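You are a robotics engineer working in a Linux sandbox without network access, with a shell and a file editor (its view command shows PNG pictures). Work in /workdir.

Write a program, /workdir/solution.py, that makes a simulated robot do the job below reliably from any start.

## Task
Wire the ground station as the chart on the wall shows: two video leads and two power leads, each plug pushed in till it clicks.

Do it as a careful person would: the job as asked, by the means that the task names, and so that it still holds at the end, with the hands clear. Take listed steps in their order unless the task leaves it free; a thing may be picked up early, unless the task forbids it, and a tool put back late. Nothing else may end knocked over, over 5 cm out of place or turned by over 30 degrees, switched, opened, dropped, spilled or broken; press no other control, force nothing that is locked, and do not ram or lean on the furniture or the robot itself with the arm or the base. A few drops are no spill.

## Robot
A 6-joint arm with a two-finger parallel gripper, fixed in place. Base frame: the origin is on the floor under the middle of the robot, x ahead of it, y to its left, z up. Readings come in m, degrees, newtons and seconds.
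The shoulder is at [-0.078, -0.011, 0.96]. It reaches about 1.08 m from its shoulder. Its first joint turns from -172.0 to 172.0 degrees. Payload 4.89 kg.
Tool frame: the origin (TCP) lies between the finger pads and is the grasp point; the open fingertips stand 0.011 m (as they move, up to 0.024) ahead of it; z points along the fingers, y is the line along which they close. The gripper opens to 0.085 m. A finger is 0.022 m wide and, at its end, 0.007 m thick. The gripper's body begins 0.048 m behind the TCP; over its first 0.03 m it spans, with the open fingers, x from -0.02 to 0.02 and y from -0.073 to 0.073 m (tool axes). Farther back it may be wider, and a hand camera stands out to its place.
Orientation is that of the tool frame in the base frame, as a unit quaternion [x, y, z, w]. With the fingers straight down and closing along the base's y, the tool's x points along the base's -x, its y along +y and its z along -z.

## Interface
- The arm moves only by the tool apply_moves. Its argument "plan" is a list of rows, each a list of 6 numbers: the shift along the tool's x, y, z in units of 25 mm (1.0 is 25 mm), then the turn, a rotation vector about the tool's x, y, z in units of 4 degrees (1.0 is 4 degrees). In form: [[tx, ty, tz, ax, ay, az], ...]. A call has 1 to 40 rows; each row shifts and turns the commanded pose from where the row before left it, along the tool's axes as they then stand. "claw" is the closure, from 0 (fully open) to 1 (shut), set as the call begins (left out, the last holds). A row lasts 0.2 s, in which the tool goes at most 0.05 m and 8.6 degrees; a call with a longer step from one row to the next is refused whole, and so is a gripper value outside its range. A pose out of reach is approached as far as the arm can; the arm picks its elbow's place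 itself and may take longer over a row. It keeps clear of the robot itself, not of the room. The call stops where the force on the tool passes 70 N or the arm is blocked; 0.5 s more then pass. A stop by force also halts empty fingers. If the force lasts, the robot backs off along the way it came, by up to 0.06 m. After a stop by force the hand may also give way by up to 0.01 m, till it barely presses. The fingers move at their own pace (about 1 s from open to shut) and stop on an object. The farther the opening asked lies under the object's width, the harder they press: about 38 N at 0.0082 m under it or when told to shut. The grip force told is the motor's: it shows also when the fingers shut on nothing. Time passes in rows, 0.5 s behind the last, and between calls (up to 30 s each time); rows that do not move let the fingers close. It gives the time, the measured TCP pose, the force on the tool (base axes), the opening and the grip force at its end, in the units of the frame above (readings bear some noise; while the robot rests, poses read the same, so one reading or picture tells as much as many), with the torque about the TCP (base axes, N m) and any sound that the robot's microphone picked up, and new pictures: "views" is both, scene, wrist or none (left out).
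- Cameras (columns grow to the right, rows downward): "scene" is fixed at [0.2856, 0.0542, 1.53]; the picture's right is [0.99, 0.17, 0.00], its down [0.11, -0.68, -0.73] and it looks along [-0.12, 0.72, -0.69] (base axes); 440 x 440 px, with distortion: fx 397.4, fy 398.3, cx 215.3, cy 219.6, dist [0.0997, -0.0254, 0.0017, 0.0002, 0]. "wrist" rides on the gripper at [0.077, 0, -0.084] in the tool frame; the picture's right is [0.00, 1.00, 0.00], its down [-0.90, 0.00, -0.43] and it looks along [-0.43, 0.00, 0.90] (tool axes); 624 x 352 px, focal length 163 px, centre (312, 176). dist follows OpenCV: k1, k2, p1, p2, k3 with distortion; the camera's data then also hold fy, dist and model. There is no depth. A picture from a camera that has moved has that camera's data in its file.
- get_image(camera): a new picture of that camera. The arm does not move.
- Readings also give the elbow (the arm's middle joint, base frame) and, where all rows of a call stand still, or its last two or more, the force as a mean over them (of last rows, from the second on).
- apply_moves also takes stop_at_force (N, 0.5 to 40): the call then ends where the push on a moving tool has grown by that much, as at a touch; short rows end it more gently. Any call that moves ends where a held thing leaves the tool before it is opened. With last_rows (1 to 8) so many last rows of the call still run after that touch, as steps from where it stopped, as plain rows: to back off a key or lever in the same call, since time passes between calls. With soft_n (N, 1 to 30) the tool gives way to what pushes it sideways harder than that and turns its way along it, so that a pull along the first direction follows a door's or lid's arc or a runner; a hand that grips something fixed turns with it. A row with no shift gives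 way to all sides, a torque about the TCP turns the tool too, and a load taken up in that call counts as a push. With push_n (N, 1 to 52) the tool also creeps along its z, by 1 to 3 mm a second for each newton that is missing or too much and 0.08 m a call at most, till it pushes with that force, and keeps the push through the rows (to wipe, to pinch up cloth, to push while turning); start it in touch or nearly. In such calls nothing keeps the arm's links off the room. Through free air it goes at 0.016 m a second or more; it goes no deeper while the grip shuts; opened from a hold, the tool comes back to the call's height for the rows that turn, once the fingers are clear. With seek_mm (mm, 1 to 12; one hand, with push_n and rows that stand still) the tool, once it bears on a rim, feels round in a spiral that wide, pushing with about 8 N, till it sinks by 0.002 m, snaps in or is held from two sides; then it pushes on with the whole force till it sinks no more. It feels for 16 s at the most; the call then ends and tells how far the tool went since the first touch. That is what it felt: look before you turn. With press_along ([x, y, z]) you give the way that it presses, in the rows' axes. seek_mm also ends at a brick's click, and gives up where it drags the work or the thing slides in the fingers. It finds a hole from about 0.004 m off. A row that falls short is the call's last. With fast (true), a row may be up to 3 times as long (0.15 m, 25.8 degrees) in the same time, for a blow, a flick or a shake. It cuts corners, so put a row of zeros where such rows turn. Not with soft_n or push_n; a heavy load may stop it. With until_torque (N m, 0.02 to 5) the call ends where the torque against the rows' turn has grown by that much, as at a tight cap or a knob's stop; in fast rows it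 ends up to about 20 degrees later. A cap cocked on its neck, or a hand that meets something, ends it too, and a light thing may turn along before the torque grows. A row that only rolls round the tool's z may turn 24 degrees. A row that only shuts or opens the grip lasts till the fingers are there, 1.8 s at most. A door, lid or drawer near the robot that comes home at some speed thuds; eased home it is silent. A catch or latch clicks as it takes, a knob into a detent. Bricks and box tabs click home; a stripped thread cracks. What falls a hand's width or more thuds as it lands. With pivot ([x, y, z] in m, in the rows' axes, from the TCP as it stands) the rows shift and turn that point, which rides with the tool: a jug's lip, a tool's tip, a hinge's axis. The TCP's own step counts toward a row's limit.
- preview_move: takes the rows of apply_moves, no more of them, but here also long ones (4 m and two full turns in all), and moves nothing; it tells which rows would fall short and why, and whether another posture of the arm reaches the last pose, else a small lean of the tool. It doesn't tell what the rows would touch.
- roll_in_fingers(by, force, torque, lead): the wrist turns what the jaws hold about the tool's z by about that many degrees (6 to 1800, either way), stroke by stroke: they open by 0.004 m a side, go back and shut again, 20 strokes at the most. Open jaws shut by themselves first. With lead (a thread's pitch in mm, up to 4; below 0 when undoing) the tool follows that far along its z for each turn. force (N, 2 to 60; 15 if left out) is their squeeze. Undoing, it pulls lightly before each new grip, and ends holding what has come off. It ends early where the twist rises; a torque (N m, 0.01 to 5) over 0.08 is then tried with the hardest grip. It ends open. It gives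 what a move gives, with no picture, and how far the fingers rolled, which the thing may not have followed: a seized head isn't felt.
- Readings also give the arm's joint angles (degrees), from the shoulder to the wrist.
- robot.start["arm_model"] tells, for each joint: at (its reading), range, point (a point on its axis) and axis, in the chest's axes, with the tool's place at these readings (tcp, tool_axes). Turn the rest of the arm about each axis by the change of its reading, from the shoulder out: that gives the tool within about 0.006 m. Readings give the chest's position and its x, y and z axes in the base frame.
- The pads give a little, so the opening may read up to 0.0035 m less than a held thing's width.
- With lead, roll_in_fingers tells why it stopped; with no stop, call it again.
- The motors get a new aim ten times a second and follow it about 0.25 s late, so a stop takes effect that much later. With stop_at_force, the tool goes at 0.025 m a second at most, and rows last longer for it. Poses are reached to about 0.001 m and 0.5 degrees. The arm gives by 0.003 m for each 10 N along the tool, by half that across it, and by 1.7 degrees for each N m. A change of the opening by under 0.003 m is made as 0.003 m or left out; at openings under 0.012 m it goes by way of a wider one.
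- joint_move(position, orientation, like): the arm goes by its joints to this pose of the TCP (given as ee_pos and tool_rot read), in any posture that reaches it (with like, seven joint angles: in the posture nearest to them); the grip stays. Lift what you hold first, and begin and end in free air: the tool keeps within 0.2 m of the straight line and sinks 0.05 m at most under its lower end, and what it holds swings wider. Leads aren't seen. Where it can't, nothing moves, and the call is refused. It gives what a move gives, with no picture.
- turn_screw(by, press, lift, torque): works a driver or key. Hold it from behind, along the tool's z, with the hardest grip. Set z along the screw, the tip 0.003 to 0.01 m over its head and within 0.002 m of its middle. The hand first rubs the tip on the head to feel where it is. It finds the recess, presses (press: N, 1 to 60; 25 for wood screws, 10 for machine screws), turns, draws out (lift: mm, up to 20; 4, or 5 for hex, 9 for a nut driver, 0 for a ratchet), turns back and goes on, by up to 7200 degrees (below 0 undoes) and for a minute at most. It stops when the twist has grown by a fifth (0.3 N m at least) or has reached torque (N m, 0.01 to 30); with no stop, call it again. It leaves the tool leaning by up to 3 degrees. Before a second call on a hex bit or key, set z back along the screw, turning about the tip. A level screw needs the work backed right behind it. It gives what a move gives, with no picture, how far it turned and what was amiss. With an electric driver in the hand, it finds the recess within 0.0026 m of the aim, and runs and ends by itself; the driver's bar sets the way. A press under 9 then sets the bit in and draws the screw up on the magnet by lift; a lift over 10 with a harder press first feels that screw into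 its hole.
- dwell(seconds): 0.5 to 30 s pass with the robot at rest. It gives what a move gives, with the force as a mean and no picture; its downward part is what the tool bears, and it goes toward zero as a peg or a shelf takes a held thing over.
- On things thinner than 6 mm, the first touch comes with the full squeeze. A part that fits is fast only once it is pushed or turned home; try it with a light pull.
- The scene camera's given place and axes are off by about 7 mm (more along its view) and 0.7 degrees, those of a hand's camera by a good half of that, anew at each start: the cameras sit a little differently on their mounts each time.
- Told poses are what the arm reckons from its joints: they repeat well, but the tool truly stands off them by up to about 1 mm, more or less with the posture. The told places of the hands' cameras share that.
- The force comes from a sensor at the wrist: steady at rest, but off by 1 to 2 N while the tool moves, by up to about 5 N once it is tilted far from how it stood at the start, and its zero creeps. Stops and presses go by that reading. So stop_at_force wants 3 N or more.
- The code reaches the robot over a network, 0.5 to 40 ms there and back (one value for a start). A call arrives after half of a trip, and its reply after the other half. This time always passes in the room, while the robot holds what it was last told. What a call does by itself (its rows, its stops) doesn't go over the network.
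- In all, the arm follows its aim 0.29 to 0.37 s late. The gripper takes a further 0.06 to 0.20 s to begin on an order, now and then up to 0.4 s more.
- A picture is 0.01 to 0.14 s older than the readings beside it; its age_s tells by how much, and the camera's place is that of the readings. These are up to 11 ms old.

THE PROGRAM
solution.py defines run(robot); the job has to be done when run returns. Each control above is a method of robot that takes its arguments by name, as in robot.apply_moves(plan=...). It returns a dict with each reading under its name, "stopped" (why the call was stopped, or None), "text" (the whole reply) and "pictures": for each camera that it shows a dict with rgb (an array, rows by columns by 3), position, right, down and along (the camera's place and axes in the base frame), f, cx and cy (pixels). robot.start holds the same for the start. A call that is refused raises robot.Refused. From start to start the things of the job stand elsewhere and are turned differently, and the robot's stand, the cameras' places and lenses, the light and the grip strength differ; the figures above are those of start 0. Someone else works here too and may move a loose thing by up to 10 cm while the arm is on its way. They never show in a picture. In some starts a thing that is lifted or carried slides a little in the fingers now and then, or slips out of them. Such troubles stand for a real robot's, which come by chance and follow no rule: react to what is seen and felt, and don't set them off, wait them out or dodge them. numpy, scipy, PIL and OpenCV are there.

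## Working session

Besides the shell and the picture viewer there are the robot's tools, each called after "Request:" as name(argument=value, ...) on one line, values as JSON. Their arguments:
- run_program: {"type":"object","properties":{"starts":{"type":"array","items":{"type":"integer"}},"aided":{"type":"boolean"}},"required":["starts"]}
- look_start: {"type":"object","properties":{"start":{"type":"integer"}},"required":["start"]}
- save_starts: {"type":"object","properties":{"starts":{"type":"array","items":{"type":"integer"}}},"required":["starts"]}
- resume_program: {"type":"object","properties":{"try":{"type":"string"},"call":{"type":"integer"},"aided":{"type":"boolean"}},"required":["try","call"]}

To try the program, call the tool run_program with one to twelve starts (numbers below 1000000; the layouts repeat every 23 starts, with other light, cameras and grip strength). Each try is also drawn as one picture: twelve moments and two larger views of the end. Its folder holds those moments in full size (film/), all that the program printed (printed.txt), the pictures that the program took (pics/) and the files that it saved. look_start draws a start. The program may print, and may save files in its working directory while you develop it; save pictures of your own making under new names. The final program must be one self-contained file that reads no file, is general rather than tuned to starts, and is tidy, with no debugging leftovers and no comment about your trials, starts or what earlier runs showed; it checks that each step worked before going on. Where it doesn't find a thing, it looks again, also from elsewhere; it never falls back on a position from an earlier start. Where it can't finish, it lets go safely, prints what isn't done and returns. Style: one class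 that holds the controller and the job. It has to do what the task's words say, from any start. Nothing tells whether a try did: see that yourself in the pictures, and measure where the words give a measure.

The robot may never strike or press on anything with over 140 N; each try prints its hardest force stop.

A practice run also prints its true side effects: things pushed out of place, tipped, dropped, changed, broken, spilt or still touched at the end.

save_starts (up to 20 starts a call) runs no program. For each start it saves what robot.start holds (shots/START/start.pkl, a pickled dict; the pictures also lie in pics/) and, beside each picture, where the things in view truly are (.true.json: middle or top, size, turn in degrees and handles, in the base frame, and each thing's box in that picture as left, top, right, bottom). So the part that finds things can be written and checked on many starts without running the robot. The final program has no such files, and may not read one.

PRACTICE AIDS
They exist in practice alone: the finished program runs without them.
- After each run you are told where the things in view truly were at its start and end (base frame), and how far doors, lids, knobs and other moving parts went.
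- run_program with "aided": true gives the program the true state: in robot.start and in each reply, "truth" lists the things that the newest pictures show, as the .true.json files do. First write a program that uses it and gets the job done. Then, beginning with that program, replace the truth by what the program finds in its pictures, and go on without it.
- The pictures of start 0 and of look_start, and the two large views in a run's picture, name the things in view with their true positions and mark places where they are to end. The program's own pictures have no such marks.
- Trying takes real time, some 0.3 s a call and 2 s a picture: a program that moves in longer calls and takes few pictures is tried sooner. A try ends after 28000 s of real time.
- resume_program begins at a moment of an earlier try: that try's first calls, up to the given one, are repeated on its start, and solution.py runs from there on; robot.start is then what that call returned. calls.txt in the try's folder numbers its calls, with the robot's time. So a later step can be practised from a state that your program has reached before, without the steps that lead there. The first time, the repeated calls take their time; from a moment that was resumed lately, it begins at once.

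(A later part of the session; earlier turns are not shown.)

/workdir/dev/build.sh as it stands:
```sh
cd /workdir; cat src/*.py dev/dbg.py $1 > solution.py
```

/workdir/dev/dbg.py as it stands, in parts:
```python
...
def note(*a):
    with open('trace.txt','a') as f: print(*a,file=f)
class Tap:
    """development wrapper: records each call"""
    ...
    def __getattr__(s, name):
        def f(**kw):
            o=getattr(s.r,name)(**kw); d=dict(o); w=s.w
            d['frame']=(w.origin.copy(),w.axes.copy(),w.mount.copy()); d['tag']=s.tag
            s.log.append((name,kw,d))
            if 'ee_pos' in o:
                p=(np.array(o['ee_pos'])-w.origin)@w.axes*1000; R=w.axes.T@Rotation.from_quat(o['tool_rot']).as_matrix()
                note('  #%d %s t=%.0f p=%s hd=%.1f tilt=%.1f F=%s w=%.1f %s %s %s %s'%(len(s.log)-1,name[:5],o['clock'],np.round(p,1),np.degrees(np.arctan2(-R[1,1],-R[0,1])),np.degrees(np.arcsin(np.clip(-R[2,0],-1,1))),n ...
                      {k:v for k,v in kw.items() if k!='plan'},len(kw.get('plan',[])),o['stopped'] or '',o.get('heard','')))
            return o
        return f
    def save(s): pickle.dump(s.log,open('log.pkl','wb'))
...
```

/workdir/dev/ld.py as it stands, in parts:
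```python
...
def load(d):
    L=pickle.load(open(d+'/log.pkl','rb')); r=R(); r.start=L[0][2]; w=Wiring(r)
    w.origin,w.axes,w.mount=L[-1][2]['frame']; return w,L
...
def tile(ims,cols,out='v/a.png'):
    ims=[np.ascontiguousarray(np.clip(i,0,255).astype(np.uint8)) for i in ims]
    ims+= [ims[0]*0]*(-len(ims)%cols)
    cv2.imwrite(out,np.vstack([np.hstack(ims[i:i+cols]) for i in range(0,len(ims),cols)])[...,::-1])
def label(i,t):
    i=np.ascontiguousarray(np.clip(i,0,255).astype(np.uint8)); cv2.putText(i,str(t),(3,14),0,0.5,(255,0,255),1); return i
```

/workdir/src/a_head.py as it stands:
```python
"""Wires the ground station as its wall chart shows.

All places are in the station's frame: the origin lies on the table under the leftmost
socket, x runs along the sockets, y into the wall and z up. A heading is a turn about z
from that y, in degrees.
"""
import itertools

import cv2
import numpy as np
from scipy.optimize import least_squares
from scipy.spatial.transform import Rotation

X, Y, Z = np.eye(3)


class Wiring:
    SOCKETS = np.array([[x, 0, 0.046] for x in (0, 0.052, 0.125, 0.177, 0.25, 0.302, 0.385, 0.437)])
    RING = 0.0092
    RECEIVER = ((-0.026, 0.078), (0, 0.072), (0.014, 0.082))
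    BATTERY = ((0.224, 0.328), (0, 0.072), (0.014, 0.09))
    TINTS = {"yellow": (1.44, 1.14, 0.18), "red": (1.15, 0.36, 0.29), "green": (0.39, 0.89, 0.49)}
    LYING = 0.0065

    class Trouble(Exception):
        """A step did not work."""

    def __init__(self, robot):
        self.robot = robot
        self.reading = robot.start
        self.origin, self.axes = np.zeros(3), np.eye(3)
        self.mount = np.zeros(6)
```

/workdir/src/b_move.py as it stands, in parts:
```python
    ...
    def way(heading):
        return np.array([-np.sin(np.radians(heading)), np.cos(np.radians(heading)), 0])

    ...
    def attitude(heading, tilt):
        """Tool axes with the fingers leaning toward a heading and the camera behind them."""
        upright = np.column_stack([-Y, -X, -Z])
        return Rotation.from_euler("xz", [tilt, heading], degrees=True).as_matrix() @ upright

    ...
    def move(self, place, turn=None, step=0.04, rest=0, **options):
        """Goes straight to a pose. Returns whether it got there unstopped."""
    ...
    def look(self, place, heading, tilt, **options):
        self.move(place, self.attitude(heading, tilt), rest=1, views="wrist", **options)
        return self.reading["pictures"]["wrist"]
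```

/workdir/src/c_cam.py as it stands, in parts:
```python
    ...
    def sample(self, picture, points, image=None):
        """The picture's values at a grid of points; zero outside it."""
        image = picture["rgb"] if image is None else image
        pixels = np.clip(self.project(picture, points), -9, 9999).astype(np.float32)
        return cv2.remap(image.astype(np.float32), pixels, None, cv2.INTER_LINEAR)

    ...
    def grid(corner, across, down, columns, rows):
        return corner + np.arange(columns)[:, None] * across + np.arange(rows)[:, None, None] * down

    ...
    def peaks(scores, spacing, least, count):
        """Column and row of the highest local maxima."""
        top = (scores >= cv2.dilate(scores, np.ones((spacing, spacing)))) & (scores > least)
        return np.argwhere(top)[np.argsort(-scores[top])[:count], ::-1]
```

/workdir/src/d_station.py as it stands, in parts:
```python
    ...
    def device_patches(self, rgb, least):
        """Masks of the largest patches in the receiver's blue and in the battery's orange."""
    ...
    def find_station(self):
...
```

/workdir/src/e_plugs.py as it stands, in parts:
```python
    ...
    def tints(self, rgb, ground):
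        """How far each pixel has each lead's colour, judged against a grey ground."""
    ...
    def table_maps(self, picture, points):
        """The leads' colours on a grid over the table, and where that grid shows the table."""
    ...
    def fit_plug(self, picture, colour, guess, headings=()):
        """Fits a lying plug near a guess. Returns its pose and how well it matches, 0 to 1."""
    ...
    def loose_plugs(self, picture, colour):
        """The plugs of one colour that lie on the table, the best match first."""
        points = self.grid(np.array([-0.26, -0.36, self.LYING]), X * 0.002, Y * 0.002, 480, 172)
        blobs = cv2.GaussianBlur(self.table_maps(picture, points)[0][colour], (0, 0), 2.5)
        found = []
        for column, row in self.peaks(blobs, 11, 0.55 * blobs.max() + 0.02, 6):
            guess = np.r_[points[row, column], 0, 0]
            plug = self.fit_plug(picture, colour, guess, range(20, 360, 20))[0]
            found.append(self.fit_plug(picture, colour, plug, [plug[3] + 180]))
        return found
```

```bash
cd /workdir; python3 - <<'E'
s=open('src/a_head.py').read()
s=s.replace("0.046]","0.047]").replace('''    LYING = 0.0065
''','''    PINS = {"yellow": 0.014, "white": 0.014, "red": 0.01, "green": 0.01}
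    LYING = 0.0065
    TILT = 12
    AJAR = 0.7
''').replace('''        self.mount = np.zeros(6)
''','''        self.mount = np.zeros(6)
        self.held = None
        self.wiring = {}
        self.plugged = set()
''')
open('src/a_head.py','w').write(s)
s=open('src/e_plugs.py').read()
a=s.index("        points = self.grid(np.array([-0.26")
s=s[:a]+'''        points = self.grid(np.array([-0.26, -0.36, self.LYING]), X * 0.002, Y * 0.002, 460, 172)
        blobs = cv2.GaussianBlur(self.table_maps(picture, points)[0][colour], (0, 0), 2.5)
        found = []
        for column, row in self.peaks(blobs, 9, 0.5 * blobs.max() + 0.02, 6):
            guess = np.r_[points[row, column], 0, 0]
            plug = self.fit_plug(picture, colour, guess, range(20, 360, 20))[0]
            found.append(self.fit_plug(picture, colour, plug, [plug[3] + 180]))
        plugs = []
        for plug, match in sorted(found, key=lambda entry: -entry[1]):
            note('   cand',colour,(plug*[1000,1000,1000,1,1]).round(),round(match,2))
            if match > 0.8 and all(np.linalg.norm(plug[:2] - other[:2]) > 0.011 for other in plugs):
                plugs.append(plug)
        return plugs

'''
open('src/e_plugs.py','w').write(s)
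E
cat > src/d_tchart.py <<'E'
    # ---- reading the chart

    def chart_colours(self, picture):
        """The colour of the line that leaves each socket on the chart, or None if it is not in view."""
        rgb = self.sample(picture, self.grid(np.array([-0.15, 0.14, 0.55]), X * 0.001, -Z * 0.001, 750, 400))
        blue, orange = self.device_patches(rgb, 3000)
        if not blue or not orange:
            return None
        left, right = (np.median(np.nonzero(masks[0])[1]) for masks in (blue, orange))
        panel = (right - left) / 2
        foot = np.flatnonzero(blue[0].sum(1) > 0.4 * panel).max(initial=0)
        strip = rgb[foot + 8:foot + 24]
        if not 80 < panel < 150 or len(strip) < 16:
            return None
        paper = np.median(strip[:, int(left):int(right)], (0, 1))
        maps = self.tints(strip, paper)
        colours = []
        for socket in range(8):
            column = int(left + panel * (socket // 2 + 0.46 * (socket % 2 - 0.5)))
            amounts = {colour: maps[colour][:, max(column - 10, 0):column + 11].sum() / 16 for colour in self.TINTS}
            note('   chart',socket,{k:round(float(v),1) for k,v in amounts.items()})
            colour = max(amounts, key=amounts.get)
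            colours.append(colour if amounts[colour] > 1 else "white")
        return colours

    def read_chart(self):
        for place in ([0.22, -0.06, 0.39], [0.17, -0.1, 0.42], [0.27, -0.03, 0.36]):
            colours = self.chart_colours(self.look(place, 0, 70)) or []
            wiring = {colour: [k for k, seen in enumerate(colours) if seen == colour] for colour in self.PINS}
            if all(len(sockets) == 2 for sockets in wiring.values()):
                self.wiring = wiring
                return
        raise self.Trouble("the chart could not be read")

E
cat > src/f_hand.py <<'E'
    # ---- handling plugs

    def survey(self, colour, count):
        """The lead's loose plugs from left to right, looked for from several places."""
        self.move(self.place * [1, 1, 0] + Z * max(self.place[2], 0.11), claw=self.AJAR)
        plugs = []
        for place in ([0.22, -0.13, 0.27], [0.02, -0.11, 0.2], [0.45, -0.11, 0.2], [0.22, -0.22, 0.25]):
            for plug in self.loose_plugs(self.look(place, 0, 0), colour):
                if all(np.linalg.norm(plug[:2] - other[:2]) > 0.011 for other in plugs):
                    plugs.append(plug)
            if len(plugs) >= count:
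                break
        if not plugs:
            raise self.Trouble(f"no loose {colour} plug was found")
        return sorted(plugs[:count], key=lambda plug: plug[0])

    def grip_pose(self, plug):
        turn = self.attitude(plug[3], self.TILT)
        tips = plug[:3] - 0.002 * self.way(plug[3]) - 0.0028 * Z
        return tips - 0.024 * turn[:, 2], turn

    def pick(self, colour, plug):
        """Takes a lying plug by its sides and lifts it."""
        for _ in range(3):
            above = self.grip_pose(plug)[0] + 0.05 * Z
            self.move(above + 0.03 * Z, self.attitude(plug[3], self.TILT))
            picture = self.look(above, plug[3], self.TILT)
            guess = plug
            plug, match = self.fit_plug(picture, colour, guess, [guess[3] + 180])
            note('   close',colour,(plug*[1000,1000,1000,1,1]).round(1),round(match,2))
            if match < 0.75:
                raise self.Trouble(f"the {colour} plug is not where it was")
            if np.linalg.norm(plug[:2] - guess[:2]) < 0.008 and self.way(plug[3]) @ self.way(guess[3]) > 0.98:
                break
        place, turn = self.grip_pose(plug)
        self.move(place + 0.016 * Z, turn, step=0.02)
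        if not self.move(place, turn, step=0.005, stop_at_force=6) and self.place[2] > place[2] + 0.004:
            raise self.Trouble(f"something is in the way of the {colour} plug")
        self.move(self.place, claw=1, rest=2, views="wrist")
        if not 0.0105 < self.reading["gripper_width"] < 0.015:
            raise self.Trouble(f"the {colour} plug was not gripped")
        self.held = (plug[:3] - self.place) @ self.turn * [1, 0, 1]
        self.move(self.place + 0.04 * Z, step=0.015)

    def carry(self, place, heading=0, **options):
        """Takes the middle of the held plug to a place."""
        turn = self.attitude(heading, self.TILT)
        free = self.move(place - turn @ self.held, turn, **{"step": 0.025, **options})
        if self.reading["gripper_width"] < 0.009:
            self.held = None
            raise self.Trouble("the plug slipped out of the fingers")
        return free

    @property
    def plug_place(self):
        return self.place + self.turn @ self.held

    def let_go(self):
        self.held = None
        self.move(self.place, claw=self.AJAR, rest=2)
        self.move(self.place + 0.02 * Z - 0.02 * self.turn[:, 2], step=0.015)

    def lay(self, x, y):
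        """Drags the held plug's lead along the front of the table and lays the plug down."""
        start = self.plug_place
        if abs(x - start[0]) > 0.3:
            side = np.sign(x - start[0])
            self.carry([start[0] + 0.1 * side, -0.2, 0.04], -40 * side)
            self.carry([x - 0.05 * side, -0.22, 0.04], -40 * side)
        self.carry([x, y, 0.04], views="wrist")
        self.carry([x, y, self.LYING + 0.012])
        self.carry([x, y, self.LYING + 0.0005], step=0.004, stop_at_force=5)
        self.let_go()

    def insert(self, colour, socket):
        """Pushes the held plug into a socket till it clicks."""
        pin = self.PINS[colour]
        mouth = self.SOCKETS[socket] - (0.014 + pin) * Y
        self.carry(mouth - 0.06 * Y + 0.02 * Z, views="wrist")
        for rise in (0, 0.003, -0.003, 0.006, -0.006):
            aim = mouth + rise * Z
            self.carry(aim - 0.007 * Y, step=0.015)
            self.carry(aim - 0.004 * Y, rest=1, views="wrist")
            note('   aim err',((self.plug_place-aim)*1000).round(1))
            self.carry(aim + 0.007 * Y, step=0.002, stop_at_force=12)
            note('   depth',((self.plug_place-mouth)*1000).round(1))
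            if (self.plug_place - mouth)[1] > 0.003:
                break
            self.carry(aim - 0.005 * Y, step=0.005)
        else:
            raise self.Trouble(f"the {colour} plug does not enter its socket")
        for force in (24, 32, 40):
            self.carry(self.plug_place + (pin + force / 3000 - (self.plug_place - mouth)[1]) * Y, step=0.002,
                       stop_at_force=force, views="wrist")
            note('   depth',((self.plug_place-mouth)*1000).round(1))
            if "snap" in str(self.reading.get("heard")):
                self.plugged.add(socket)
                self.let_go()
                return
        raise self.Trouble(f"the {colour} plug did not click")

E
cat > src/g_job.py <<'E'
    # ---- the job

    def put_back(self):
        if self.held is not None:
            self.carry(self.plug_place - 0.03 * Y, step=0.005)
            self.lay(self.plug_place[0], -0.11)

    def set_aside(self, colour, middle):
        """Lays a lead with its plugs about a place on the table, clear of the other leads' ways."""
        for _ in range(7):
            try:
                plugs = self.survey(colour, 2)
                shifts = [middle + side - plug[0] for plug, side in zip(plugs, (-0.025, 0.025))]
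                wanted = [k for k, shift in enumerate(shifts) if abs(shift) > 0.05]
                if not wanted:
                    return
                k = wanted[-1] if sum(shifts) > 0 else wanted[0]
                self.pick(colour, plugs[k])
                self.lay(plugs[k][0] + shifts[k], -0.1)
            except self.Trouble as trouble:
                note('TROUBLE',trouble)
                self.put_back()

    def connect(self, colour):
        for _ in range(7):
            sockets = [socket for socket in self.wiring[colour] if socket not in self.plugged]
            if not sockets:
                return
            try:
                plugs = self.survey(colour, len(sockets))
                k = -1 if np.mean(self.SOCKETS[sockets, 0]) > np.mean(plugs, 0)[0] else 0
                self.pick(colour, plugs[k])
                self.insert(colour, sockets[k])
            except self.Trouble as trouble:
                note('TROUBLE',trouble)
                self.put_back()

    def run(self):
        self.find_station()
        self.read_chart()
        first, second, third, fourth = sorted(self.wiring, key=self.wiring.get)
        for colour, middle in ((first, -0.15), (third, 0.41), (fourth, 0.57)):
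            self.set_aside(colour, middle)
        for colour in (second, first, third, fourth):
            self.connect(colour)
        self.look([0.22, -0.13, 0.2], 0, 15, claw=0)
        print(sorted(self.plugged))
E
cat > dev/r.py <<'E'
def run(robot):
    t=Tap(robot); w=Wiring(t); t.w=w
    try: w.run()
    finally: t.save()
E
python3 - <<'E'
s=open('dev/dbg.py').read()
s=s.replace("            return o\n","""            if o.get('pictures') and 'truth' in o and w.held is not None and 'ee_pos' in o:
                P=[x for x in o['truth'] if 'plug' in x['name']]
                if P:
                    x=min(P,key=lambda x:np.linalg.norm(np.array(x['centre'])-o['ee_pos'])); c=(np.array(x['centre'])-w.origin)@w.axes
                    note('      truth',x['name'],(c*1000).round(1),'inhand',((c-p/1000)@R*1000).round(1),'held',(w.held*1000).round(1),x.get('yaw'),x.get('tilt'),x.get('foot_top_z'))
            return o
""")
open('dev/dbg.py','w').write(s)
E
sh dev/build.sh dev/r.py
```

```text
(no output)
```

Request:
run_program(starts=[4,14,22], aided=true)

```text
start 4: the program ran to its end; ended at 674 s after 347 calls; force stops 0; side effects: none; picture: runs/011_start4/film.png
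truly, at the start (base frame, m): yellow video lead middle [0.197, 0.5, 0.743]; yellow video plug middle [0.296, 0.565, 0.746], turned -68.0 degrees; yellow video plug middle [0.314, 0.522, 0.746], turned -68.0 degrees; white video lead middle [0.11, 0.652, 0.743]; white video plug middle [0.162, 0.759, 0.746], turned -37.0 degrees; white video plug middle [0.198, 0.732, 0.746], turned -37.0 degrees; red power lead middle [0.132, 0.566, 0.743]; red power plug middle [0.205, 0.658, 0.746], turned -50.0 degrees; red power plug middle [0.234, 0.623, 0.746], turned -50.0 degrees; green power lead middle [-0.007, 0.756, 0.743]; green power plug middle [0.091, 0.819, 0.746], turned -69.0 degrees; green power plug middle [0.108, 0.776, 0.746], turned -69.0 degrees
truly, at the end (base frame, m): yellow video lead middle [-0.122, 0.841, 0.743]; yellow video plug middle [-0.048, 0.926, 0.746], turned -72.0 degrees; yellow video plug middle [-0.03, 0.91, 0.746], turned -25.0 degrees; white video lead middle [0.243, 0.613, 0.764]; white video plug middle [0.243, 0.757, 0.786], turned -45.0 degrees; white video plug middle [0.39, 0.61, 0.786], turned -45.0 degrees; red power lead middle [0.144, 0.549, 0.743]; red power plug middle [0.193, 0.64, 0.746], turned -40.0 degrees; red power plug middle [0.218, 0.649, 0.746], turned -32.0 degrees; green power lead middle [0.3, 0.544, 0.765]; green power plug middle [0.329, 0.667, 0.786], turned -45.0 degrees; green power plug middle [0.425, 0.572, 0.786], turned -45.0 degrees
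[3, 5, 6, 7]

start 14: the program ran to its end; ended at 476 s after 295 calls; force stops 0; side effects: none; picture: runs/011_start14/film.png
truly, at the start (base frame, m): yellow video lead middle [0.302, 0.391, 0.743]; yellow video plug middle [0.368, 0.49, 0.746], turned -45.0 degrees; yellow video plug middle [0.4, 0.458, 0.746], turned -45.0 degrees; white video lead middle [0.088, 0.573, 0.743]; white video plug middle [0.158, 0.666, 0.746], turned -44.0 degrees; white video plug middle [0.19, 0.636, 0.746], turned -52.0 degrees; red power lead middle [0.114, 0.536, 0.745]; red power plug middle [0.236, 0.569, 0.746], turned -79.0 degrees; red power plug middle [0.219, 0.52, 0.746], turned -80.0 degrees; green power lead middle [0.033, 0.61, 0.744]; green power plug middle [0.086, 0.725, 0.746], turned -29.0 degrees; green power plug middle [0.11, 0.68, 0.746], turned -27.0 degrees
truly, at the end (base frame, m): yellow video lead middle [-0.128, 0.776, 0.743]; yellow video plug middle [-0.041, 0.847, 0.746], turned -75.0 degrees; yellow video plug middle [-0.032, 0.837, 0.758], turned -24.0 degrees; white video lead middle [0.243, 0.541, 0.766]; white video plug middle [0.242, 0.686, 0.786], turned -45.0 degrees; white video plug middle [0.39, 0.539, 0.786], turned -45.0 degrees; red power lead middle [0.152, 0.46, 0.743]; red power plug middle [0.228, 0.554, 0.746], turned -40.0 degrees; red power plug middle [0.231, 0.532, 0.746], turned -39.0 degrees; green power lead middle [0.298, 0.474, 0.764]; green power plug middle [0.329, 0.597, 0.786], turned -45.0 degrees; green power plug middle [0.425, 0.501, 0.786], turned -45.0 degrees
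[3, 5, 6, 7]

start 22: the program ran to its end; ended at 438 s after 243 calls; force stops 0; side effects: none; picture: runs/011_start22/film.png
truly, at the start (base frame, m): yellow video lead middle [0.33, 0.427, 0.743]; yellow video plug middle [0.434, 0.485, 0.746], turned -72.0 degrees; yellow video plug middle [0.449, 0.441, 0.746], turned -72.0 degrees; white video lead middle [0.227, 0.549, 0.744]; white video plug middle [0.289, 0.648, 0.746], turned -44.0 degrees; white video plug middle [0.326, 0.619, 0.747], turned -44.0 degrees; red power lead middle [0.294, 0.54, 0.744]; red power plug middle [0.397, 0.596, 0.746], turned -72.0 degrees; red power plug middle [0.411, 0.552, 0.746], turned -72.0 degrees; green power lead middle [0.164, 0.591, 0.744]; green power plug middle [0.168, 0.705, 0.746], turned -7.0 degrees; green power plug middle [0.211, 0.697, 0.746], turned -19.0 degrees
truly, at the end (base frame, m): yellow video lead middle [0.19, 0.723, 0.763]; yellow video plug middle [0.223, 0.847, 0.786], turned -45.0 degrees; yellow video plug middle [0.312, 0.759, 0.786], turned -45.0 degrees; white video lead middle [0.409, 0.429, 0.745]; white video plug middle [0.483, 0.534, 0.746], turned -37.0 degrees; white video plug middle [0.479, 0.491, 0.746], turned -11.0 degrees; red power lead middle [0.398, 0.418, 0.744]; red power plug middle [0.388, 0.535, 0.746], turned -1.0 degrees; red power plug middle [0.407, 0.529, 0.746], turned 5.0 degrees; green power lead middle [0.43, 0.513, 0.773]; green power plug middle [0.435, 0.632, 0.786], turned 135.0 degrees; green power plug middle [0.531, 0.536, 0.787], turned -121.0 degrees
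[0, 2, 5, 7]
```

```bash
cd /workdir; cat > dev/sv.py <<'E'
"""montage of the survey pictures of a try: sv.py dir [out]"""
from ld import *
w,L=load(sys.argv[1]); ims=[]
for i,(n,k,o) in enumerate(L):
    if 'wrist' in o.get('pictures',{}) and 'ee_pos' in o and i>9:
        p=(np.array(o['ee_pos'])-w.origin)@w.axes; Rm=Rotation.from_quat(o['tool_rot']).as_matrix()
        if p[2]>0.18 and abs(Rm[2,2])>0.9:
            ims.append(label(w.sample(o['pictures']['wrist'],w.grid(np.array([-0.25,0.04,0.005]),X*.002,-Y*.002,470,200)),i))
a=int(sys.argv[3]) if len(sys.argv)>3 else 0
tile(ims[a:a+32],4,sys.argv[2] if len(sys.argv)>2 else 'v/a.png')
E
python3 dev/sv.py runs/011_start4; python3 dev/sv.py runs/011_start14 v/b.png; python3 dev/sv.py runs/011_start22 v/c.png; grep -h TROUBLE runs/011_*/trace.txt | sort | uniq -c
```

```text
     10 TROUBLE no loose white plug was found
      5 TROUBLE no loose yellow plug was found
      2 TROUBLE something is in the way of the green plug
     10 TROUBLE something is in the way of the red plug
      7 TROUBLE something is in the way of the yellow plug
      3 TROUBLE the green plug is not where it was
      4 TROUBLE the red plug is not where it was
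      7 TROUBLE the red plug was not gripped
      1 TROUBLE the white plug is not where it was
      2 TROUBLE the yellow plug was not gripped
```

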